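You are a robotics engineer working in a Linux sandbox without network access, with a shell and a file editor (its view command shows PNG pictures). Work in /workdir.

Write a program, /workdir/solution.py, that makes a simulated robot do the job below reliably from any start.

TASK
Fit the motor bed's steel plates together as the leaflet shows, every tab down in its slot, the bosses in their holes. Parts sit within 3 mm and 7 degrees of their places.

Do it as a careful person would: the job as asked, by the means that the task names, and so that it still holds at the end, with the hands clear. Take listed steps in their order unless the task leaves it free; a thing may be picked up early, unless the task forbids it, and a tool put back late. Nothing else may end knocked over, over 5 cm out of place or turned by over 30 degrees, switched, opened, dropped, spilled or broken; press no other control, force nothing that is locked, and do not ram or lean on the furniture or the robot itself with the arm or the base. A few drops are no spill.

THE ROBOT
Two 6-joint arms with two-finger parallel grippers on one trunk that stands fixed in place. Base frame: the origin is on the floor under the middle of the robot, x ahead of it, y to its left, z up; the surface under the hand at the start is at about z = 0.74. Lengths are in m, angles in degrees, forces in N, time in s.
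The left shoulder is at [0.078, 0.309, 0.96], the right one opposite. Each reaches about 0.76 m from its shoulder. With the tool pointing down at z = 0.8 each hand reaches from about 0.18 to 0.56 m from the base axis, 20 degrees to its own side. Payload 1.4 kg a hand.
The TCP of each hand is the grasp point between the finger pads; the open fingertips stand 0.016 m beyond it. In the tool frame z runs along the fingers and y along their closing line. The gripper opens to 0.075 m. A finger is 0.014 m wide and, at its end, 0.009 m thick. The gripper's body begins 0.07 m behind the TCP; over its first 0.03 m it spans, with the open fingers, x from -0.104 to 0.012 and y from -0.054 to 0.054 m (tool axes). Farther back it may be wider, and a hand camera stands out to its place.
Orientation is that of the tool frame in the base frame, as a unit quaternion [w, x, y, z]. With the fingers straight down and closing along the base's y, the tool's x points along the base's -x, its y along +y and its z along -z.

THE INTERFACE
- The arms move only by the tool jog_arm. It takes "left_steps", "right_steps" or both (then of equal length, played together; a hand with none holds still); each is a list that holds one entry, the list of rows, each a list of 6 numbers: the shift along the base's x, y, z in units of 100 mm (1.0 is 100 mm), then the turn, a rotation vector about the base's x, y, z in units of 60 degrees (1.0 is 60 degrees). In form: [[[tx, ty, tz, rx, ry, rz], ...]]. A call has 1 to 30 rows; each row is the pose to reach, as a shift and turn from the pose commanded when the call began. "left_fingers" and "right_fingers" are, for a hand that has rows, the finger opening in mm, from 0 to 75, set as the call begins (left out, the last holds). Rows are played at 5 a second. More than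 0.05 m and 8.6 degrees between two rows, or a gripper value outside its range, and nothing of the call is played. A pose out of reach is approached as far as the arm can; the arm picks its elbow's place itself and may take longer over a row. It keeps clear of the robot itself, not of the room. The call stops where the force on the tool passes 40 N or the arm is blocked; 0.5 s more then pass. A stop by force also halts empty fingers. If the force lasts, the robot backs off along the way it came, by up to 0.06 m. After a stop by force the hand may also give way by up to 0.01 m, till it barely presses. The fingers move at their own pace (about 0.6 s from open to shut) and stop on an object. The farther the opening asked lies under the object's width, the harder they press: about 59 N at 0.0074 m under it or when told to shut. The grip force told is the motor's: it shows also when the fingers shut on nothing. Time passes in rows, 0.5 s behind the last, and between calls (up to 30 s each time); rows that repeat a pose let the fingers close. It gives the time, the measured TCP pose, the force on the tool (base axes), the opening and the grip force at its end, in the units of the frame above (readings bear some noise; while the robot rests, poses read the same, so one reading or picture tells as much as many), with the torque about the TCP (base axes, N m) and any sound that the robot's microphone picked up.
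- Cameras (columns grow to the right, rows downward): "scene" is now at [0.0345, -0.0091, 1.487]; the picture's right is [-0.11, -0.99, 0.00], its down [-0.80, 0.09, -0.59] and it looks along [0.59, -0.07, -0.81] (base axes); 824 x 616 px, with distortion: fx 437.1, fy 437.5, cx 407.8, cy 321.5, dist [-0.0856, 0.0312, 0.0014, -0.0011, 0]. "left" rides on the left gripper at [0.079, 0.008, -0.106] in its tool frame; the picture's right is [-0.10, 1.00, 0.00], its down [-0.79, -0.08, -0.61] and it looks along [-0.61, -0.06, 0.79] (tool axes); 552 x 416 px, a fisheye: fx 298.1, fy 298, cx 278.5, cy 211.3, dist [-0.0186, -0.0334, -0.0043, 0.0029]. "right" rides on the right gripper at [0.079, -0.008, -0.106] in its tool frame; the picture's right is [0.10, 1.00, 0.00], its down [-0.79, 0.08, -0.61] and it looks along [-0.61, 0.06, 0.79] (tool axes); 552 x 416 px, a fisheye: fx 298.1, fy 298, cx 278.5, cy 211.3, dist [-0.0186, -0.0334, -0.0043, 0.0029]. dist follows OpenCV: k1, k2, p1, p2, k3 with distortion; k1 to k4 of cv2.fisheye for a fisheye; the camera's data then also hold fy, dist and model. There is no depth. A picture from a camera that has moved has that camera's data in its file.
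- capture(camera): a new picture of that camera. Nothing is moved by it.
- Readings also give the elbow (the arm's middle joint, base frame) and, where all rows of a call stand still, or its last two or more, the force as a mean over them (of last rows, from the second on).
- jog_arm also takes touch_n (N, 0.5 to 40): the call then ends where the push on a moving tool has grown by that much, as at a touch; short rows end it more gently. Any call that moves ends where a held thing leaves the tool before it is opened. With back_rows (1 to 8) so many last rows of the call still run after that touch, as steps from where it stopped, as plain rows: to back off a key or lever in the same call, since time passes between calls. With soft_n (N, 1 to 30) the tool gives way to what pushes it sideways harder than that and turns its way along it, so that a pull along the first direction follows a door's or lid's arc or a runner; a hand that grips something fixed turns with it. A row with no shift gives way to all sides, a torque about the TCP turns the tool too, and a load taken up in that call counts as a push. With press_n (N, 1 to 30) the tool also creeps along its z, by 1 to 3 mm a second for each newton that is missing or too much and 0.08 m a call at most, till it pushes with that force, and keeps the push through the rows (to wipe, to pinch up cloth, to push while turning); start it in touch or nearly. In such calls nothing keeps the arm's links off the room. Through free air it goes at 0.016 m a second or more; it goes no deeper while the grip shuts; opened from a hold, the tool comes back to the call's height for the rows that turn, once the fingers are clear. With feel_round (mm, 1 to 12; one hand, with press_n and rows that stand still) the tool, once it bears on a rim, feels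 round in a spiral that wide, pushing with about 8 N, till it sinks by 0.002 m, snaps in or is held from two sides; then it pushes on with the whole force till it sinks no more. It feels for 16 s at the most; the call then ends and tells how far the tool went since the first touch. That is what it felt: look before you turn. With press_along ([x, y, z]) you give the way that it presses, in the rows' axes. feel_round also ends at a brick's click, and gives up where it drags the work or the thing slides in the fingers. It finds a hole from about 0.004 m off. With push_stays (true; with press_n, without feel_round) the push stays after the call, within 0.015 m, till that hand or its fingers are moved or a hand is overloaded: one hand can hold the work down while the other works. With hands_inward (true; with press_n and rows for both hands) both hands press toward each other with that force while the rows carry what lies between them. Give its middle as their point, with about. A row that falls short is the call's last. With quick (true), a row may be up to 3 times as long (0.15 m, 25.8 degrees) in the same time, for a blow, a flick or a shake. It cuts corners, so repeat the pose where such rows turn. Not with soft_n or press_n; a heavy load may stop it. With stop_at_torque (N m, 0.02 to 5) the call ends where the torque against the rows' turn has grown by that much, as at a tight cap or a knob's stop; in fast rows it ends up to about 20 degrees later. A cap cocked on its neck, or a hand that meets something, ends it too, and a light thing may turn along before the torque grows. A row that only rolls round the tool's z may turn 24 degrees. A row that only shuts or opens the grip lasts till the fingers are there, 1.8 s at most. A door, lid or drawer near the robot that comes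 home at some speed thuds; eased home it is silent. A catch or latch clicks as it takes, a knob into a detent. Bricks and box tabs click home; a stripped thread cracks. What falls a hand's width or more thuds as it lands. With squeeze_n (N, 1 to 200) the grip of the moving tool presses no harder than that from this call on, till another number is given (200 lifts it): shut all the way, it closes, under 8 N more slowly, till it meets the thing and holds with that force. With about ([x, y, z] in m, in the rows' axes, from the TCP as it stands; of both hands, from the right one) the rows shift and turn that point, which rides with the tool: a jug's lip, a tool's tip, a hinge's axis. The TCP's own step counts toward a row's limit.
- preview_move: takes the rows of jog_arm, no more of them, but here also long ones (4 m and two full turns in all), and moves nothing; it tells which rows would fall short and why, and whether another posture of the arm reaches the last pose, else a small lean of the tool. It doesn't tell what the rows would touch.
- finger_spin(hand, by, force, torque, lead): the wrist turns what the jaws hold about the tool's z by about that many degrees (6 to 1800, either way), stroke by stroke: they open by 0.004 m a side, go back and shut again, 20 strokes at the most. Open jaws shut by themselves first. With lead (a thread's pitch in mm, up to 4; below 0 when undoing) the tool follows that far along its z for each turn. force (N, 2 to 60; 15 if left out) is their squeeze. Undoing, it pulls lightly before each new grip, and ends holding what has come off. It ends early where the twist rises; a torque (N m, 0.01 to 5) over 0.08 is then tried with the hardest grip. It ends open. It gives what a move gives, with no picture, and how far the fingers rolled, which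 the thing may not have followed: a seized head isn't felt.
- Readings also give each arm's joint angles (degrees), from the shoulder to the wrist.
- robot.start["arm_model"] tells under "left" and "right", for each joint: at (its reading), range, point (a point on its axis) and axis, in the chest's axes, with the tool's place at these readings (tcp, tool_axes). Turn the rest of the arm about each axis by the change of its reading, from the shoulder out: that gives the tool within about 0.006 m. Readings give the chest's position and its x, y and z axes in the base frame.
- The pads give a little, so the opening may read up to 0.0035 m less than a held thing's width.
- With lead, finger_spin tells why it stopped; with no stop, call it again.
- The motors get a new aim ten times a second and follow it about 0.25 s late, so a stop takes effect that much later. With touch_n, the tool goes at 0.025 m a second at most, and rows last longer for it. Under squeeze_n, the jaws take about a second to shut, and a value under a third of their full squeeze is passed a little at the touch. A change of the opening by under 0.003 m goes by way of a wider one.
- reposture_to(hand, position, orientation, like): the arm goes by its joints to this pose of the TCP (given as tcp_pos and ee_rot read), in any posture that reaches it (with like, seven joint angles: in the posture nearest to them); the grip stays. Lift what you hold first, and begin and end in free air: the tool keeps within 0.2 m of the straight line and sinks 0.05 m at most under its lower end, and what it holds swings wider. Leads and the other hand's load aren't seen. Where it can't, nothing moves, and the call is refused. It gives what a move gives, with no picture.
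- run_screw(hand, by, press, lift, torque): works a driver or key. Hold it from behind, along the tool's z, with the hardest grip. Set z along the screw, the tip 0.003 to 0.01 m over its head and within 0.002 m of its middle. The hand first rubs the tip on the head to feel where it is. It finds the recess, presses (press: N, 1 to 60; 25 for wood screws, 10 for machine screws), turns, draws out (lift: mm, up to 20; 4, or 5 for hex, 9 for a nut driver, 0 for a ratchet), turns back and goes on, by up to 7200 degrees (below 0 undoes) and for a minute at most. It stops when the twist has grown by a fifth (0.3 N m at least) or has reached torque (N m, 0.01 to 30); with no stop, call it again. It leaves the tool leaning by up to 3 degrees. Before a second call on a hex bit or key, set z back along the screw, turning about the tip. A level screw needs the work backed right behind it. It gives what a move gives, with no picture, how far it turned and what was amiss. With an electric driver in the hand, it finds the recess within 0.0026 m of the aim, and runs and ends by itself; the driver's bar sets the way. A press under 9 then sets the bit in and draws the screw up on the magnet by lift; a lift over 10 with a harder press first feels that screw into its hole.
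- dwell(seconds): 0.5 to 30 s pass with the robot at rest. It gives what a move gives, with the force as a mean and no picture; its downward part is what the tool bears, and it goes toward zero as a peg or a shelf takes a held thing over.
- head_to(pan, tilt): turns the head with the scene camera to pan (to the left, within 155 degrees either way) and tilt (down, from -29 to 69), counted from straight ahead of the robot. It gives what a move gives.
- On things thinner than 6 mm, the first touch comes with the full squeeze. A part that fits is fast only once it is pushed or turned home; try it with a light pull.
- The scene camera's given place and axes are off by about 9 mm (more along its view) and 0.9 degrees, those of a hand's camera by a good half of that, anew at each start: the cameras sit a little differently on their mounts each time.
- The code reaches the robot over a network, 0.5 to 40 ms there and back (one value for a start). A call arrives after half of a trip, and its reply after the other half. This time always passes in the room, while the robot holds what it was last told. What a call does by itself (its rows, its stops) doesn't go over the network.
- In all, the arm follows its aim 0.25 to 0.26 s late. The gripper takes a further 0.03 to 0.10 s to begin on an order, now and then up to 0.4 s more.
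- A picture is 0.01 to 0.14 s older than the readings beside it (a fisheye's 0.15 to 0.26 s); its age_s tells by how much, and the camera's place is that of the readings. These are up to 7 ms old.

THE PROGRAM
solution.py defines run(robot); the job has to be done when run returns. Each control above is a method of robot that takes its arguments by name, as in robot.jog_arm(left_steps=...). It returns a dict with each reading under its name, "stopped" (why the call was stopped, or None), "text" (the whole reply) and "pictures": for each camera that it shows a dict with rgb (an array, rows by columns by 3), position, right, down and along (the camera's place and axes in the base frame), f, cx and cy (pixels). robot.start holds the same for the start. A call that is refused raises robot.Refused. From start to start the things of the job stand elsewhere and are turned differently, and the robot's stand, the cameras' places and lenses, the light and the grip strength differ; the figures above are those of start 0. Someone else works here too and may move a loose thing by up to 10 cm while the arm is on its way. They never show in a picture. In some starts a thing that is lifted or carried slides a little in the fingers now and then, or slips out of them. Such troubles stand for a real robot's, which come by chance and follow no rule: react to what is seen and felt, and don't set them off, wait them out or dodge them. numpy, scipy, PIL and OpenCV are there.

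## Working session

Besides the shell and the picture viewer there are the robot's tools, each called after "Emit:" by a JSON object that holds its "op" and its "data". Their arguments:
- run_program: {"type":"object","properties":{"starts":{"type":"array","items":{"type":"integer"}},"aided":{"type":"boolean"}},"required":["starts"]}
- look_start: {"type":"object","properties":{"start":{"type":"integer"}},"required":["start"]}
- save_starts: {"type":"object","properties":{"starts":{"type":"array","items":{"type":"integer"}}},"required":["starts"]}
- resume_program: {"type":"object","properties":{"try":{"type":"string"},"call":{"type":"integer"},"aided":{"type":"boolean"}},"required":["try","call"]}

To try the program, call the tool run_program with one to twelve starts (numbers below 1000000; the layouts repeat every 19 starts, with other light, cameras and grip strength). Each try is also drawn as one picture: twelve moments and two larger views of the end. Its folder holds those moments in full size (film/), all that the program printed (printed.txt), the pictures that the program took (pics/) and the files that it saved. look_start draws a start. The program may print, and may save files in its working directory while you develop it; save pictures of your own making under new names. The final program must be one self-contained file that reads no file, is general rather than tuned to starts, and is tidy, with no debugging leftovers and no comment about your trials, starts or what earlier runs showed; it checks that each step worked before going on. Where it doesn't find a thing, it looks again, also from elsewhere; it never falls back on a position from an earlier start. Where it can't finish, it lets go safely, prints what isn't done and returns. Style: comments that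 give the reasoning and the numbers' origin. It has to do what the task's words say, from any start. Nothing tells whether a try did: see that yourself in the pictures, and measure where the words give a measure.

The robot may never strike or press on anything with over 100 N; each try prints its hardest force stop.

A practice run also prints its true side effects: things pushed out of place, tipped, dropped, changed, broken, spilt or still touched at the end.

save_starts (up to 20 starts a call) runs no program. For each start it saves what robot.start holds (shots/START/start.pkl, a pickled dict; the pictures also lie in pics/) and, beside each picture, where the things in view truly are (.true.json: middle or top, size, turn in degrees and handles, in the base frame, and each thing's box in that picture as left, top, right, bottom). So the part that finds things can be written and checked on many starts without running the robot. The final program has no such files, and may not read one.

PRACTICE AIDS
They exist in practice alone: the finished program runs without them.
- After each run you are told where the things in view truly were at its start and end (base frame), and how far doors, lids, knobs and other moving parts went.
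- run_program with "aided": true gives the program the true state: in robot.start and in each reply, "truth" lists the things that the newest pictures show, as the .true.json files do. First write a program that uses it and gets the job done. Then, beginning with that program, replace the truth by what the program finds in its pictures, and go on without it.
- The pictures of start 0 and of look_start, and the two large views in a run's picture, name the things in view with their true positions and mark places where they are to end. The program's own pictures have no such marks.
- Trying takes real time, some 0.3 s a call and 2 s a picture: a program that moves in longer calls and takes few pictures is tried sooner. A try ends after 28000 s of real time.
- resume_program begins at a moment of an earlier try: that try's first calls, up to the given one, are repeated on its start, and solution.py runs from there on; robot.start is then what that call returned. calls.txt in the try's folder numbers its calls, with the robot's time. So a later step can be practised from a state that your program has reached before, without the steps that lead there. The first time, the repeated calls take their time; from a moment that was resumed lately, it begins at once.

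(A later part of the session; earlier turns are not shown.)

```bash
cd /workdir && cat src/c_vision.py
```

```text
# --------------------------------------------------------------------------------------
# Seeing: a shape's edges are drawn into a picture and slid onto the edges found there.
# --------------------------------------------------------------------------------------

def gradients(image):
    """The squares and the product of the slopes to the right and downward, as means over the colours."""
    gx, gy = (cv2.Sobel(image, cv2.CV_32F, *d, ksize=3, scale=1 / 8) for d in ((1, 0), (0, 1)))
    return [cv2.transform(a * b, np.full((1, 3), 1 / 3)) for a, b in ((gx, gx), (gx, gy), (gy, gy))]


class View:
    """A picture, its lens, and where the camera is believed to be."""

    def __init__(self, picture):
        self.rgb = np.asarray(picture["rgb"])
        self.focal = np.array([picture["f"], picture.get("fy", picture["f"])])
        self.centre = np.array([picture["cx"], picture["cy"]])
        self.dist = np.array(picture.get("dist", np.zeros(5)))
        self.fisheye = picture.get("model") == "fisheye"
        self.told = pose(picture["position"], orthonormal(np.c_[picture["right"], picture["down"], picture["along"]]))
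        self.pose = self.told.copy()
        self.size = np.array(self.rgb.shape[1::-1])
        self.image = cv2.GaussianBlur(self.rgb.astype(np.float32), (0, 0), 0.6)
        self.image *= 130 / np.clip(np.median(self.image), 60, 200)   # so that contrasts compare between cameras
        self.usable = np.zeros(self.rgb.shape[:2], np.uint8)
        self.usable[3:-3, 3:-3] = 1
        if self.fisheye:          # the lens's circle ends about 280 px from the middle
            rows, columns = np.indices(self.usable.shape)
            self.usable[np.hypot(columns - self.centre[0], rows - self.centre[1]) > 0.92 * self.focal[0]] = 0
        self.blockers = []        # parts of the robot that stood in the way
        self._contrast = {}

    @property
    def eye(self):
        return self.pose[:3, 3]

    def project(self, points):
        return self.project_local((points - self.eye) @ self.pose[:3, :3])

    def project_local(self, local):
        k = self.dist
        if self.fisheye:
            radius = np.maximum(np.hypot(local[..., 0], local[..., 1]), 1e-9)
            angle = np.arctan2(radius, local[..., 2])
            a2 = np.minimum(angle * angle, 1.5)
            flat = local[..., :2] * (angle * (1 + a2 * (k[0] + a2 * (k[1] + a2 * (k[2] + a2 * k[3])))) / radius)[..., None]
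        else:
            depth = np.maximum(local[..., 2], 1e-3)
            x, y = local[..., 0] / depth, local[..., 1] / depth
            r2 = np.minimum(x * x + y * y, 3)
            scale = 1 + r2 * (k[0] + r2 * (k[1] + r2 * k[4]))
            flat = np.stack([x * scale + 2 * k[2] * x * y + k[3] * (r2 + 2 * x * x),
                             y * scale + 2 * k[3] * x * y + k[2] * (r2 + 2 * y * y)], -1)
        return flat * self.focal + self.centre

    def rays(self, pixels):
        """Directions, in the room's axes, in which these pixels look."""
        pixels = np.asarray(pixels, float)
        flat = (pixels - self.centre) / self.focal
        for _ in range(12):
            radius = np.maximum(np.linalg.norm(flat, axis=-1, keepdims=True), 1e-9)
            local = (np.concatenate([flat / radius * np.sin(radius), np.cos(radius)], -1) if self.fisheye
                     else np.concatenate([flat, np.ones_like(radius)], -1))
            flat = flat + (pixels - self.project_local(local)) / self.focal
        return unit(local) @ self.pose[:3, :3].T

    def on_level(self, pixels, height):
        rays = self.rays(pixels)
        return self.eye + rays * ((height - self.eye[2]) / np.minimum(rays[..., 2:], -1e-3))

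    def shows(self, pixels):
        at = np.clip(np.rint(pixels).astype(int), 0, self.size - 1)
        return self.usable[at[..., 1], at[..., 0]] > 0

    def blank(self, outline, margin):
        """Leave out what lies behind this outline (points in the camera's frame), and `margin` px around it."""
        corners = [np.rint(self.project_local(outline)).astype(np.int32)]
        cv2.fillPoly(self.usable, corners, 0)
        cv2.polylines(self.usable, corners, True, 0, 2 * margin + 1)

    def contrast(self, slack):
        """For eight directions, how clearly an edge runs that way within `slack` px of each pixel (up to 120)."""
        if slack not in self._contrast:
            xx, xy, yy = gradients(self.image)
            maps = []
            for a in np.arange(8) * np.pi / 8:
                c, s = np.float32(np.cos(a)), np.float32(np.sin(a))
                across = c * c * xx + 2 * c * s * xy + s * s * yy
                sharp = np.maximum(across - 2 * (xx + yy - across), 0)
                sharp /= sharp + np.float32(36)
                # In clutter everything matches a little, so take off what is usual in the neighbourhood.
                sharp = cv2.GaussianBlur(sharp, (0, 0), slack) - 0.7 * cv2.blur(sharp, (int(8 * slack) + 5,) * 2)
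                maps.append(np.rint(120 * sharp * self.usable).astype(np.int8))
            self._contrast[slack] = np.array(maps)
        return self._contrast[slack]


class Edges:
    """The edge points of some things that one view should show, about `gap` pixels apart."""

    def __init__(self, view, things, others=(), gap=3.0):
        self.view = view
        parts = []
        for number, thing in enumerate(things):
            shape, eye = thing.shape, apply(inverse(thing.pose), view.eye)
            sight = eye - shape.points
            reach = np.linalg.norm(sight, axis=1)
            sight /= reach[:, None]
            facing = np.c_[np.sum(sight * shape.first, 1), np.sum(sight * shape.second, 1)]
            first, second = (facing > 0).T
            end_on = np.sqrt(np.maximum(1 - np.sum(sight * shape.tangents, 1) ** 2, 0))
            # The far edge of a face seen at under 7 degrees would be taken for its near edge.
            keep = np.where(shape.sharp, facing.max(1) > 0.12, first != second) & (end_on > 0.25)
            keep &= shape.rank < shape.spacing * end_on * view.focal[0] / reach / gap
            index = np.flatnonzero(keep)
            index = index[view.shows(view.project(apply(thing.pose, shape.points[index])))]
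            lifted = shape.points[index] + 0.2 * MM * (shape.first[index] + shape.second[index]) + 0.5 * MM * sight[index]
            parts.append(np.c_[apply(thing.pose, shape.points[index]), shape.tangents[index] @ thing.pose[:3, :3].T,
                               apply(thing.pose, lifted), np.full(len(index), number), index,
                               (first != second)[index], shape.edge[index] + 10000 * number])
        rows = np.vstack(parts)
        for thing in {id(t): t for t in (*things, *others, *view.blockers)}.values():
            rays, middle = rows[:, 6:9] - view.eye, thing.middle - view.eye
            close = np.flatnonzero(np.linalg.norm(cross(unit(rays), middle), axis=1) < thing.shape.radius)
            if len(close):
                back = inverse(thing.pose)
                rows = np.delete(rows, close[thing.shape.hides(apply(back, view.eye), apply(back, rows[close, 6:9]))], 0)
        self.points, self.tangents = rows[:, :3], rows[:, 3:6]
        self.owner, self.index, self.edge = (rows[:, i].astype(int) for i in (9, 10, 12))
        self.outline = rows[:, 11] > 0

    def __len__(self):
        return len(self.points)

    def draw(self, motion):
        """Pixels and their normals after the things have made this motion."""
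        points = apply(motion, self.points)
        pixels = self.view.project(points)
        along = unit(self.view.project(points + 1e-4 * self.tangents @ motion[:3, :3].T) - pixels)
        return points, pixels, np.c_[-along[:, 1], along[:, 0]]

    def look(self, pixels, normals, reach):
        """The colour steps along each normal: where they are (px) and how clear (0 to 1)."""
        steps = np.arange(-reach - 1.5, reach + 1.6, 0.5)
        along = np.c_[normals[:, 1], -normals[:, 0]]
        profile = 0
        for side in (-1.3, 0, 1.3):
            grid = ((pixels + side * along)[:, None] + steps[:, None] * normals[:, None]).astype(np.float32)
            profile = profile + cv2.remap(self.view.image, grid, None, cv2.INTER_LINEAR, borderMode=cv2.BORDER_REPLICATE) / 3
        slope = np.sqrt(np.mean((profile[:, 2:] - profile[:, :-2]) ** 2, 2))
        before, here, after = slope[:, :-2], slope[:, 1:-1], slope[:, 2:]
        peak = (here > before) & (here >= after)
        where = steps[2:-2] + 0.25 * (before - after) / np.minimum(before - 2 * here + after, -1e-6) * peak
        return where, peak * here ** 2 / (here ** 2 + 3.5 ** 2) * (0.5 + 0.5 * here / (slope.max(1, keepdims=True) + 1e-6))


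class Fit:
    """Result of fitting: the motion that the things have to make, how well they then match, how sure it is."""

    def __init__(self, motion, six, matched, covariance, sets):
        self.motion, self.six, self.covariance, self.sets = motion, six, covariance, sets
        self.each = matched
        self.count = len(matched)
        self.support = float(matched.mean()) if len(matched) else 0.0
        self.evidence = float(matched.sum())


def fit(views, things, frame, spread, others=(), reach=(4, 2.5, 1.5, 1.0), start=None, gap=3.0):
    """Move the things as one body onto the edges in the views.

    The motion is a shift and turn in `frame`, expected to be within `spread`. Each round looks a shorter
    way (`reach`, px) for an edge, and takes all edges in reach by their clearness and nearness.
    """
    back, free = inverse(frame), spread > 0
    six = np.zeros(6) if start is None else np.array(start, float)
    covariance, sets, matched = np.diag(spread ** 2), [], np.zeros(0)
    for number, width in enumerate(reach):
        if number in (0, 2):      # what is hidden changes as the things move
            base = frame @ from_six(six) @ back
            placed = [Thing(t.shape, base @ t.pose) for t in things]
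            rest = [t for t in others if t not in things]
            sets = [s for s in (Edges(view, placed, rest, gap) for view in views) if len(s)]
            base = inverse(base)
        if not sets:
            break
        found = []
        for edges in sets:
            here = frame @ from_six(six)
            points, pixels, normals = edges.draw(here @ back @ base)
            arms = points - here[:3, 3]
            pull = np.stack([np.sum((edges.view.project(points + 1e-5 * axis) - pixels) * normals, 1) / 1e-5
                             for axis in np.eye(3)], 1)
            found.append((np.c_[pull @ frame[:3, :3], cross(arms, pull) @ frame[:3, :3]],
                          *edges.look(pixels, normals, np.ceil(2 * width))))
        slopes, where, clear = (np.vstack(column) for column in zip(*found))
        step = np.zeros(6)
        for _ in range(4):
            miss = where - (slopes @ step)[:, None]
            weights = clear * np.exp(-0.5 * (miss / (0.6 * width)) ** 2)
            total = weights.sum(1)
            aim = (weights * where).sum(1) / (total + 1e-9)
            # Neighbouring points err alike, so each counts as if it were good to 1.2 px at best.
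            trust = total / (total + 0.15) * np.minimum(clear.max(1) + 0.2, 1) / max(1.2, 0.8 * width) ** 2
            matrix = (slopes.T * trust @ slopes)[np.ix_(free, free)] + np.diag(spread[free] ** -2.0)
            step[free] = np.linalg.solve(matrix, (slopes.T @ (trust * aim))[free] - six[free] / spread[free] ** 2)
        covariance[np.ix_(free, free)] = np.linalg.inv(matrix)
        matched = (clear * np.exp(-0.5 * ((where - (slopes @ step)[:, None]) / 0.8) ** 2)).max(1)
        six = np.r_[six[:3] + step[:3], rotation_vector(rotation(step[3:]) @ rotation(six[3:]))]
    return Fit(frame @ from_six(six) @ back, six, matched, covariance, sets)


def grid(step, *half_widths):
    """All offsets on a grid, with one column for each half width."""
    axes = [np.arange(-round(h / step), round(h / step) + 1) * step for h in half_widths]
    return np.stack(np.meshgrid(*axes, indexing="ij"), -1).reshape(-1, len(axes))


def scan(sets, motions, offsets, slack, keep=3, apart=8 * MM, most=160):
    """Try every motion with every offset on sets of Edges; the best few, with scores, no two nearer than `apart`."""
    sets = [edges for edges in sets if len(edges)]
    hits = []
    for motion in motions if sets else ():
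        score = np.zeros(len(offsets), np.float32)
        for edges in sets:
            view, stride = edges.view, 1 + len(edges) // most
            points, _, normals = (column[::stride] for column in edges.draw(motion))
            direction = np.rint(np.arctan2(normals[:, 1], normals[:, 0]) / (np.pi / 8)).astype(int) % 8
            local = ((points - view.eye) @ view.pose[:3, :3]).astype(np.float32)
            local = local + (offsets @ view.pose[:3, :3]).astype(np.float32)[:, None]
            at = np.clip(np.rint(view.project_local(local)).astype(int), 0, view.size - 1)
            score += view.contrast(slack)[direction, at[..., 1], at[..., 0]].sum(1) * stride
        for _ in range(keep):
            best = score.argmax()
            hits.append((float(score[best]), pose(offsets[best]) @ motion))
            score[np.linalg.norm(offsets - offsets[best], axis=1) < apart] = -np.inf
    kept = []
    for score, motion in sorted(hits, key=lambda hit: -hit[0]):
        probe = sets[0].points[::1 + len(sets[0]) // 12]
        if all(np.linalg.norm(apply(motion, probe) - apply(other, probe), axis=1).max() > apart for _, other in kept):
            kept.append((score, motion))
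            if len(kept) == keep:
                break
    return kept


def best_fit(views, things, frame, spread, others, hits, **options):
    """The best of the fits that start from each of a scan's hits."""
    fits = [fit(views, things, frame, spread, others, start=to_six(inverse(frame) @ motion @ frame), **options)
            for _, motion in hits or [(0, np.eye(4))]]
    return max(fits, key=lambda result: result.evidence)


class EdgeMap:
    """The edges of several views, drawn onto level planes over a region of the bench (its two corners).

    A level edge falls on the same cells from every view only in the plane at its true height, so it adds up there.
    """
    CELL, STEP = 1.5 * MM, 4 * MM
    FULL = 120                    # a perfectly clear edge; whole numbers add up fastest

    def __init__(self, views, region, explained=()):
        """The edges of the `explained` things are left out."""
        self.corner = np.array(region[0], float)
        self.size = 8 * np.ceil((region[1] - self.corner) / self.CELL / 8).astype(int)
        self.views, self.levels, self.masks = views, {}, [view.usable.copy() for view in views]
        for view, mask in zip(views, self.masks) if explained else ():
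            drawn = np.zeros_like(mask)
            pixels = np.rint(view.project(Edges(view, explained, gap=1.5).points)).astype(int)
            drawn[pixels[:, 1], pixels[:, 0]] = 1
            for thing in explained:
                if thing.shape is LEAFLET:    # its drawings look like parts
                    ahead = thing.probes[(thing.probes - view.eye) @ view.pose[:3, 2] > 0.05]
                    if len(ahead):
                        cv2.fillConvexPoly(drawn, cv2.convexHull(np.rint(view.project(ahead)).astype(np.int32)), 1)
            mask[cv2.dilate(drawn, np.ones((5, 5))) > 0] = 0

    def _draw(self, number):
        """For each cell, the edge's clearness times the cosine and sine of twice its direction, and the clearness."""
        cells = np.indices(self.size // 8).transpose(1, 2, 0) * 8 + 3.5
        points = np.dstack([self.corner + cells * self.CELL, np.full(cells.shape[:2], TABLE + number * self.STEP)])
        total = np.zeros((4, *self.size), np.float32)
        for view, mask in zip(self.views, self.masks):
            sight = points - view.eye
            pixels = view.project(points)
            pixels[unit(sight) @ view.pose[:3, 2] < 0.3] = -1000
            rows, columns = np.nonzero(view.shows(pixels))
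            if len(rows):
                box = np.s_[rows.min():rows.max() + 1, columns.min():columns.max() + 1]
                # Pixels to a cell, along the foreshortened way: coarse views count less.
                detail = np.minimum(view.focal[0] * self.CELL * np.abs(sight[..., 2]) / np.sum(sight ** 2, 2), 1)
                pixels, weight = (cv2.resize(a[box].astype(np.float32), None, fx=8, fy=8) for a in (pixels, detail))
                mask_here = cv2.remap(mask, pixels, None, cv2.INTER_NEAREST)
                weight *= cv2.erode(cv2.copyMakeBorder(mask_here[4:-4, 4:-4], 4, 4, 4, 4, cv2.BORDER_CONSTANT), np.ones((3, 3)))
                yy, xy, xx = gradients(cv2.remap(view.image, pixels, None, cv2.INTER_LINEAR))
                scale = weight / (xx + yy + 36)
                for plane, part in zip(total, ((yy - xx) * scale, -2 * xy * scale, (xx + yy) * scale, weight)):
                    plane[8 * box[0].start:8 * box[0].stop, 8 * box[1].start:8 * box[1].stop] += part
        return [cv2.GaussianBlur(part / (total[3] + 0.3), (0, 0), 0.8) for part in total[:3]]

    def _level(self, number):
        """How well each cell agrees with an edge at 0, 22.5, 45 and 67.5 degrees; across these, the sign turns."""
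        if number not in self.levels:
            cosine, sine, _ = self._draw(number)
            self.levels[number] = [np.rint(self.FULL * (cosine * np.cos(a) + sine * np.sin(a))).astype(np.int16)
                                   for a in np.arange(4) * np.pi / 4]
        return self.levels[number]

    def match(self, points, tangents):
        """The summed clearness of edges at these points, for each shift of them by whole cells."""
        score = np.zeros(self.size, np.int16)
        ways = np.rint(np.arctan2(tangents[:, 1], tangents[:, 0]) / (np.pi / 8)).astype(int) % 8
        cells = np.rint((points - TABLE * EZ) / [self.CELL, self.CELL, self.STEP]).astype(int)
        rows, columns = self.size.tolist()
        for (x, y, number), way in zip(cells.tolist(), ways.tolist()):
            if abs(x) < rows and abs(y) < columns:
                part = score[max(-x, 0):rows - max(x, 0), max(-y, 0):columns - max(y, 0)]
                plane = self._level(number)[way % 4][max(x, 0):rows + min(x, 0), max(y, 0):columns + min(y, 0)]
                (np.add if way < 4 else np.subtract)(part, plane, out=part)
        return score

    def find(self, points, tangents, poses, apart=(12 * MM,) * 4):
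        """Where these edges, in one of the poses about the origin, match best: (score, pose) pairs."""
        best, which = np.zeros(self.size, np.int16), np.zeros(self.size, np.int16)
        for number, start in enumerate(poses):
            score = self.match(apply(start, points), tangents @ start[:3, :3].T)
            which[score > best] = number
            np.maximum(best, score, out=best)
        return [(score / self.FULL / len(points), shift(*spot) @ poses[which[cell]])
                for score, spot, cell in self._peaks(best, apart)]

    def spots(self, keep):
        """Where edges of many directions crowd together, as on any small thing however it lies."""
        levels = [[cv2.GaussianBlur(plane, (0, 0), 5) for plane in self._draw(number)] for number in (3, 5)]
        score = np.max([total - np.hypot(cosine, sine) for cosine, sine, total in levels], 0)
        return [spot for _, spot, _ in self._peaks(score, [22 * MM] * keep)]

    def _peaks(self, score, apart):
        """The best cells; each keeps the later ones off by its entry in `apart`."""
        for radius in apart:
            cell = np.unravel_index(score.argmax(), score.shape)
            yield float(score[cell]), self.corner + np.array(cell) * self.CELL, cell
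            cv2.circle(score, (int(cell[1]), int(cell[0])), round(radius / self.CELL), -1, -1)


def top_edges(things, most):
    """Points and tangents on the edges that show from above and run more or less level."""
    rows = []
    for thing in things:
        shape, up = thing.shape, thing.pose[2, :3]
        first, second = shape.first @ up > 0.05, shape.second @ up > 0.05
        shown = np.where(shape.sharp, first | second, first != second) & (np.abs(shape.tangents @ up) < 0.75)
        shown &= ~shape.hides(shape.middle + up, shape.points + 0.3 * MM * (shape.first + shape.second + up))
        rows.append(np.c_[apply(thing.pose, shape.points), shape.tangents @ thing.pose[:3, :3].T,
                          shape.rank / shape.spacing][shown])
    rows = np.vstack(rows)
    rows = rows[np.argsort(rows[:, 6])[:most]]
    return rows[:, :3], rows[:, 3:6]
```

```bash
cd /workdir && cat src/d_arm_model.py src/e_arm.py
```

```text
# --------------------------------------------------------------------------------------
# The arm as a chain of six joints, and the hand as a set of shapes.
# --------------------------------------------------------------------------------------

# From robot.start["arm_model"], at the posture with the upper arm upright and the fingers straight down.
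# The angles here count from that posture, about these axes for both arms.
JOINT_AXES = np.array([EZ, EY, EY, EY, EX, EZ])
LINKS = np.array([(0.02, 0, 0), (0, 0, 0.264), (0.245, 0, 0.06), (0, 0, -0.074), (0, 0, 0), (-0.044, 0, -0.1663)])
SHOULDER = {"left": np.array([0.06, 0.3, 0.96]), "right": np.array([0.06, -0.3, 0.96])}
DOWN = np.diag([-1.0, 1.0, -1.0])
WIDE = 75 * MM                    # the fingers' largest opening
FOREARM_SLANT = np.arctan2(LINKS[2, 0], LINKS[2, 2])
LOWEST = np.array([-140, -88, -FOREARM_SLANT / DEG, -178, -88, -118]) * DEG
HIGHEST = np.array([140, 118, 85, -2, 88, 118]) * DEG


def forward(hand, angles):
    """The tool's pose, the joints' places, and the Jacobian (shift and turn in the room's axes)."""
    axes, at, places, spins = np.eye(3), SHOULDER[hand], [], []
    for axis, link, angle in zip(JOINT_AXES, LINKS, angles):
        places.append(at)
        spins.append(axes @ axis)
        axes = axes @ rotation(axis * angle)
        at = at + axes @ link
    places, spins = np.array(places), np.array(spins)
    return pose(at, axes @ DOWN), places, np.vstack([cross(spins, at - places).T, spins.T])


def backward(hand, tool):
    """Joint angles for one or many poses of the tool, elbow up; out of reach, the elbow comes out overstretched."""
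    axes = tool[..., :3, :3] @ DOWN
    x, y, z = (tool[..., :3, 3] - axes @ LINKS[5] - SHOULDER[hand]).T
    swing = np.arctan2(y, x)
    forth, side, rise = axes.T.swapaxes(0, 1)
    forth, side = np.cos(swing) * forth + np.sin(swing) * side, np.cos(swing) * side - np.sin(swing) * forth
    pitch = np.arctan2(forth[2], rise[2])
    out = np.hypot(x, y) - LINKS[0, 0] - LINKS[3, 2] * np.sin(pitch)
    up = z - LINKS[3, 2] * np.cos(pitch)
    upper, fore = LINKS[1, 2], np.hypot(LINKS[2, 0], LINKS[2, 2])
    bend = np.arccos(np.minimum(np.maximum((out ** 2 + up ** 2 - upper ** 2 - fore ** 2) / (2 * upper * fore), -1), 1))
    lift = np.arctan2(out, up) - np.arctan2(fore * np.sin(bend), upper + fore * np.cos(bend))
    elbow = bend - FOREARM_SLANT
    return np.array([swing, lift, elbow, pitch - lift - elbow,
                     -np.arctan2(side[2], np.hypot(side[0], side[1])), np.arctan2(side[0], side[1])]).T


def leeway(angles):
    """Degrees to the nearest joint limit. The last 12 degrees of the elbow add only 3 mm of reach and are left out."""
    return np.minimum(angles - LOWEST - [0, 0, 12 * DEG, 0, 0, 0], HIGHEST - angles).min(-1) / DEG


def tool_axes(yaw, pitch=0.0, roll=0.0):
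    """Fingers down, camera on the near side of `yaw`; a negative pitch points the fingers away from the camera."""
    return rotation(EZ * yaw * DEG) @ rotation(EY * pitch * DEG) @ rotation(EX * roll * DEG) @ DOWN


# Where the hand cameras are meant to sit in the tool's frame (from the task; the right is the left mirrored).
MOUNT = {hand: pose((0.0795, side * 0.0077, -0.1066), orthonormal(np.array(
    [[-side * 0.098, -0.787, -0.609], [0.995, -side * 0.077, -side * 0.060], [0, -0.612, 0.791]])))
    for hand, side in zip(HANDS, (1, -1))}

# A finger from the side, in three slices with their thickness: the task's sizes, and the steps of its back as felt
# by lowering it onto an edge.
FINGER_SLICES = [([(7, 16), (-7, 16), (-7, 4.2), (-32, 4.2), (-32, -11), (7, -11)], 9),
                 ([(7, -11), (-32, -11), (-32, -13.8), (-50, -13.8), (-50, -32), (7, -32)], 18),
                 ([(7, -32), (-70, -32), (-70, -50), (-102, -50), (-102, -70), (7, -70)], 25)]
FINGERS = {side: Shape("finger", [Prism(outline, *sorted((0, -side * thick)), along="y")
                                  for outline, thick in FINGER_SLICES], 2 * MM) for side in (1, -1)}
PALM = Shape("gripper", [Prism(rectangle(-46, 0, 116, 108), -100, -70),
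                         Prism(circle(-44, 0, 64, 8), -200, -100)], 4 * MM)
CAMERA = Shape("hand camera", [Prism([(62, -112), (88, -94), (107, -122), (80, -142)], -22, 22, along="y"),
                               Prism(rectangle(26, 0, 84, 26), -122, -104)], 4 * MM)
LIMBS = {joint: Shape("arm", [Prism(rectangle(0, 0, 70, 80), -35, np.linalg.norm(LINKS[joint]) / MM + 35)], 8 * MM)
         for joint in (1, 2, 3)}

# The finger's edges that stand out against the bench in the hand's own camera (x, y from the pad, z in mm).
FINGER_LINES = [[(6.6, 0.3, 14.3), (6.6, 2.3, 14.3)],
                [(6.6, 2.5, 14.3), (6.6, 3.1, 12.3), (6.6, 5.6, -1.7), (6.6, 8, -13.7), (6.6, 11.4, -21.7), (6.6, 21.8, -46.7)],
                [(-6.3, 0, 12.3), (-14.6, 0, 3.3), (-19.7, 0, -3.7), (-34.9, 0, -27.7)]]
FINGER_WIRES = {side: Shape("finger", [], lines=[np.array(line) * [1, side, 1] for line in FINGER_LINES]) for side in (1, -1)}


def find_mount(hand, pictures, opening):
    """The camera's pose in the tool's frame, from where the open fingers show in its pictures."""
    views = [View(picture) for picture in pictures]
    for view in views:
        view.pose = MOUNT[hand]
    wires = [Thing(FINGER_WIRES[side], shift(y=side * opening / 2)) for side in (1, -1)]
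    offsets = grid(1.5 * MM, 15 * MM, 15 * MM, 33 * MM) @ MOUNT[hand][:3, :3].T     # it strays most along its view
    starts = scan([Edges(view, wires, gap=6) for view in views[:3]], [np.eye(4)], offsets, 1.5, 5, 3 * MM)
    result = best_fit(views, wires, MOUNT[hand], spreads((4, 4, 8), 0.3), (), starts, gap=2)
    return inverse(result.motion) @ MOUNT[hand]


def blank_own_hand(view, mount, opening):
    back = inverse(mount)
    outer = FINGER_LINES[0] + FINGER_LINES[1] + [(7, 25.5, -57), (9, 25.5, -70), (-20, 25.5, -70)]
    for side in (1, -1):
        for inner in ([(-50, 0, -45)] + FINGER_LINES[2][::-1], [(7, 0, -70)]):
            view.blank(apply(back, (np.array(outer + inner) * MM + [0, opening / 2, 0]) * [1, side, 1]), 3)
    rim = [(9, y, -61) for y in range(-55, 56, 10)] + [(12, y, -100) for y in (55, 20)] + [(30, 0, -106)] + [(12, y, -100) for y in (-20, -55)]
    view.blank(apply(back, np.array(rim) * MM), 3)


def hand_things(tool, opening):
    fingers = [Thing(FINGERS[side], tool @ shift(y=side * opening / 2)) for side in (1, -1)]
    return fingers + [Thing(PALM, tool), Thing(CAMERA, tool)]


def limb_things(places):
    across = unit(cross(EZ, places[1] - places[0]))
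    along = {joint: unit(places[joint + 1] - places[joint]) for joint in LIMBS}
    return [Thing(LIMBS[joint], pose(places[joint], np.c_[cross(across, z), across, z])) for joint, z in along.items()]


def own_gap(hand, angles):
    """How far the hand is from where the robot would stop it for its deck or its upper arm. It goes by the readings."""
    tool, places, _ = forward(hand, angles)
    probes = apply(tool, np.vstack([PALM.probes, CAMERA.probes]))
    return min(limb_things(places)[0].nearest(probes, 0.05) - 10 * MM, BODY.nearest(probes, 0.04))


class Calibration:
    """How the true tool pose follows from the joints' readings, learnt from pictures of the sole plate.

    Unknown are the shoulder's pose (6), and for each joint its zero, its give under gravity and its backlash,
    and a last small correction at the tool (6).
    """
    # Give (rad per N m) and backlash (degrees) as measured on these arms; the task tells how far the zeros stray.
    USUAL = np.r_[np.zeros(4), -0.7 * DEG, np.zeros(7), np.array([0, 0.4, 1, 6, 4, 0.5]) / 1000,
                  np.array([-0.19, -0.04, -0.02, -0.04, -0.07, -0.04]) * DEG, np.zeros(6)]
    SPREAD = np.r_[spreads((20, 20, 6), 0.7), np.full(6, 2.5 * DEG), np.array([1, 1, 2, 3, 3, 2]) / 1000, np.full(6, 0.04 * DEG),
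                   spreads(0.8, 0.25)]
    SCATTER = spreads(0.5, 0.1)   # what no such model explains

    def __init__(self, hand):
        self.hand, self.values, self.samples = hand, self.USUAL.copy(), []
        self.mount, self.unshift = MOUNT[hand], np.eye(4)
        self.covariance = np.diag(self.SPREAD ** 2)

    def _chain(self, angles, side, load):
        tool, places, slopes = forward(self.hand, angles)
        # About a kilogram each sits at the elbow, at the wrist and in the hand.
        masses = [(2, 1.0, places[2]), (3, 1.0, places[3]), (6, 1.0, apply(tool, np.array([-0.035, 0, -0.08]))),
                  (6, load, tool[:3, 3])]
        torque = sum(-9.81 * mass * cross(slopes[3:].T, at - places)[:, 2] * (np.arange(6) < joints)
                     for joints, mass, at in masses)
        v = self.values
        tool, places, slopes = forward(self.hand, angles + v[6:12] + v[12:18] * torque + v[18:24] * side)
        base = about(SHOULDER[self.hand], from_six(v[:6]))
        return base @ tool @ from_six(v[24:]), apply(base, places), slopes, torque

    def tool(self, angles, side, load):
        return self._chain(angles, side, load)[:2]

    def camera(self, angles, side, load):
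        """The camera's pose, and how it changes with each unknown."""
        tool, _, joints, torque = self._chain(angles, side, load)
        camera = tool @ self.mount

        def about_point(point, axes):
            return np.block([[axes, cross(axes.T, camera[:3, 3] - point).T], [np.zeros((3, 3)), axes]])
        joints = about_point(tool[:3, 3], np.eye(3)) @ joints
        return camera, np.hstack([about_point(SHOULDER[self.hand], np.eye(3)), joints, joints * torque, joints * side,
                                  about_point(tool[:3, 3], tool[:3, :3])])

    def learn(self, state, seen, covariance):
        """`state` is what camera() takes, `seen` where the picture put the camera."""
        self.samples.append((state, seen, np.linalg.inv(covariance + np.diag(self.SCATTER ** 2))))
        self.solve()

    def solve(self):
        used = self.samples[:12] + self.samples[12:][-40:]
        for _ in range(3 if len(used) < 12 else 1):
            matrix = np.diag(self.SPREAD ** -2.0)
            pull = matrix @ (self.USUAL - self.values)
            for state, seen, weight in used:
                camera, slopes = self.camera(*state)
                miss = difference(seen, camera)
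                weight = weight / (1 + (miss @ weight @ miss / 30) * (len(used) > 5))   # a bad picture counts less
                matrix += slopes.T @ weight @ slopes
                pull += slopes.T @ weight @ miss
            self.covariance = np.linalg.inv(matrix)
            self.values = self.values + self.covariance @ pull
        self.unshift = inverse(about(SHOULDER[self.hand], from_six(self.values[:6])))


# --------------------------------------------------------------------------------------
# Driving an arm. All moves are planned in joint angles and sent as rows of poses.
# --------------------------------------------------------------------------------------

class Trouble(Exception):
    """A step went wrong in a way that a fresh look and another try may mend."""


class Lost(Trouble):
    """A thing is not where it was believed to be. Its pose is the best guess of where to look for it."""

    def __init__(self, thing, how="is not where it was"):
        super().__init__(f"the {thing.shape.name} {how}")
        self.thing = thing


class Link:
    """The robot, with its newest readings."""

    def __init__(self, robot):
        self.robot, self.reading = robot, robot.start

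    def call(self, control, **arguments):
        try:
            self.reading = getattr(self.robot, control)(**arguments)
        except self.robot.Refused as refusal:
            raise Trouble(f"{control} was refused: {refusal}") from None
        return self.reading

    def picture(self, camera):
        return self.robot.capture(camera=camera)["pictures"][camera]


class Arm:
    STIFFNESS = np.array([80.0, 80.0, 80.0, 12.0, 10.0, 10.0])         # N m per rad, from the sag under a known load
    FRICTION = np.array([0.25, 0.75, 0.55, 0.4, 0.38, 0.4]) * DEG      # by this much a joint trails its command

    def __init__(self, link, hand):
        self.link, self.hand = link, hand
        self.calibration = Calibration(hand)
        self.friction = self.FRICTION.copy()
        self.trim = np.zeros(6)       # what the command needs on top of friction and load, learnt as it goes
        self.side = np.zeros(6)       # the way each joint last moved
        self.drift = np.zeros(6)      # what the newest picture showed beyond the calibration
        self.held, self.grip = None, None     # the part in the hand, and its pose in the tool's frame
        self.newest_view = None
        self.aim = self.goal = self.angles
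        self.aim_known = False

    @property
    def angles(self):
        """The joints as read, in this program's counting. They are told to 0.1 degrees only, the TCP's place more finely."""
        reading, mirror = self.link.reading, 1 if self.hand == "left" else -1
        q = np.array(reading[self.hand + "_joint angles"])[[0, 1, 3, 4, 5, 6]] - [0, 0, 90, 90, 90, 0]
        axes = forward(self.hand, q * [-mirror, 1, 1, 1, mirror, mirror] * DEG)[0][:3, :3]
        return backward(self.hand, pose(reading[self.hand + "_tcp_pos"],
                                        orthonormal(axes + 2 * from_quaternion(reading[self.hand + "_ee_rot"]))))

    @property
    def opening(self):
        return self.link.reading[self.hand + "_gripper_width"]

    @property
    def load(self):
        return self.held.shape.mass if self.held else 0.0

    def tool_at(self, angles):
        return moved(self.calibration.tool(angles, self.side, self.load)[0], self.drift)

    @property
    def tool(self):
        return self.tool_at(self.angles)

    def rough_angles(self, tool):
        """Good to half a degree, and quick."""
        return backward(self.hand, self.calibration.unshift @ tool) - self.calibration.values[6:12]

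    def angles_for(self, tool):
        """The readings at which the tool truly is at this pose."""
        angles = self.rough_angles(tool)
        for _ in range(3):
            angles = backward(self.hand, moved(forward(self.hand, angles)[0], difference(tool, self.tool_at(angles))))
        return angles

    def things(self, angles=None, opening=None):
        """The hand and the arm as shapes."""
        tool, places = self.calibration.tool(self.angles if angles is None else angles, self.side, self.load)
        return hand_things(moved(tool, self.drift), self.opening if opening is None else opening) + limb_things(places)

    def _play(self, aims, **options):
        """Send commanded angles, one row each."""
        while len(aims):
            origin = forward(self.hand, self.aim)[0]
            rows = np.array([difference(forward(self.hand, aim)[0], origin) for aim in aims[:30]])
            rows = rows[:max(1, np.sum(np.cumsum(np.linalg.norm(rows[:, 3:], axis=1) > 100 * DEG) == 0))]
            steps = {self.hand + "_steps": [(rows / np.repeat([0.1, 60 * DEG], 3)).tolist()]}
            reply = self.link.call("jog_arm", **steps, **options)
            self.aim, aims = aims[len(rows) - 1], aims[len(rows):]
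            if reply["stopped"] or "short by" in reply["text"]:
                self.aim = self.goal = self.angles
                self.aim_known = False
                self.check_hold()
                raise Trouble(f"the {self.hand} arm: {reply['stopped'] or 'the pose is out of reach'}")
            self.check_hold()

    def check_hold(self):
        if self.held and (self.opening < 2 * MM or "left the tool" in (self.link.reading.get("stopped") or "")):
            thing, self.held = self.held, None
            thing.pose = self.tool @ self.grip
            self.goal = self.angles
            raise Lost(thing, "slipped out of the fingers")

    def renew_aim(self):
        """After a stop the commanded pose is known only roughly; a move to where the arm is sets it anew."""
        here = forward(self.hand, self.angles)[0]
        try:
            self.link.call("reposture_to", hand=self.hand, position=here[:3, 3].tolist(),
                           orientation=to_quaternion(here[:3, :3]), like=list(self.link.reading[self.hand + "_joint angles"]))
        except Trouble:
            return
        self.aim, self.goal, self.aim_known = backward(self.hand, here), self.angles, True

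    def follow(self, path, push=None, bear=1.0, fingers=None, shake=None):
        """Go through these readings, one row each.

        The joints are soft, so the command leads each by its friction, and by the bend that the load (`bear` of it)
        and the wanted `push` (force and the point where it acts, one pair a row) will cause. With `shake` (one number
        a row, in units of the friction) the command goes to and fro instead, so that the joints cannot stick.
        """
        aims, last = [], self.aim
        for row, angles in enumerate(path):
            self.side = np.clip(self.side + (angles - self.goal) / (0.06 * DEG), -1, 1) * (shake is None)
            lead = self.side * self.friction if shake is None else (-1) ** row * shake[row] * self.FRICTION * [1, 1, -1, 1, 1, 1]
            self.goal = angles
            tool, _, slopes = forward(self.hand, angles)
            forces = [] if push is None else [(push[row][0], apply(tool, push[row][1]))]
            if self.held:
                forces.append((EZ * 9.81 * self.load * bear, apply(tool @ self.grip, self.held.shape.middle)))
            wrench = sum((np.r_[force, cross(at - tool[:3, 3], force)] for force, at in forces), np.zeros(6))
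            aim = angles + lead + self.trim + slopes.T @ wrench / self.STIFFNESS
            aim = np.clip(aim, LOWEST + np.array([1, 1, 4, 1, 1, 1]) * DEG, HIGHEST - DEG / 2)
            aims += self.between(last, aim, 45 * MM, 7.5)
            last = aim
        self._play(aims, **({} if fingers is None else {self.hand + "_fingers": float(fingers / MM)}))

    def between(self, start, end, step, degrees, ease=False):
        """Angles from start to end, so close that the tool moves `step` and turns `degrees` at most."""
        poses = [forward(self.hand, start + (end - start) * t)[0] for t in np.linspace(0, 1, 5)]
        pace = 4 * max(np.linalg.norm(difference(a, b).reshape(2, 3), axis=1) @ np.diag([1 / step, 1 / (degrees * DEG)]) @ axis
                       for a, b in zip(poses, poses[1:]) for axis in np.eye(2))
        count = int(pace * (1.35 if ease else 1.05)) + (2 if ease else 1)
        t = np.arange(1, count + 1) / count
        if ease:                  # gentle at both ends, so that nothing held is shaken
            t = t - 0.55 * np.sin(2 * np.pi * t) / (2 * np.pi)
        return [start + (end - start) * share for share in t]

    def glide(self, end, step):
        """Straight to this pose of the tool, by `step` and 4 degrees a row at most."""
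        start = self.tool_at(self.goal)
        change = difference(end, start)
        count = 1 + int(max(np.linalg.norm(change[:3]) / step, np.linalg.norm(change[3:]) / (4 * DEG)))
        self.follow([self.angles_for(moved(start, change * (i + 1) / count)) for i in range(count)])

    def learn_lag(self, rate):
        """In free air, whatever the joints still miss goes into the next commands."""
        miss = np.clip(self.goal - self.angles, -1.5 * DEG, 1.5 * DEG)
        self.trim = self.trim + rate * miss
        self.friction = np.clip(self.friction + 0.12 * miss * self.side, 0.5 * self.FRICTION, 1.8 * self.FRICTION)

    def steady(self, tool, within, size=2.2):
        """Come to rest at this pose in free air. A shake that dies away leaves each joint within about 0.06 degrees."""
        goal = self.angles_for(tool)
        self.follow(self.between(self.goal, goal, 8 * MM, 2.5))
        for _ in range(4):
            self.side = np.zeros(6)
            goal = self.angles_for(tool)
            self.follow([goal] * 18, shake=np.r_[np.linspace(size, 0.8, 16), 0, 0])
            self.trim = self.trim + 0.7 * np.clip(goal - self.angles, -DEG, DEG)
            miss = difference(self.tool, tool)
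            if np.linalg.norm(miss[:3]) + 0.05 * np.linalg.norm(miss[3:]) < within:
                break
```

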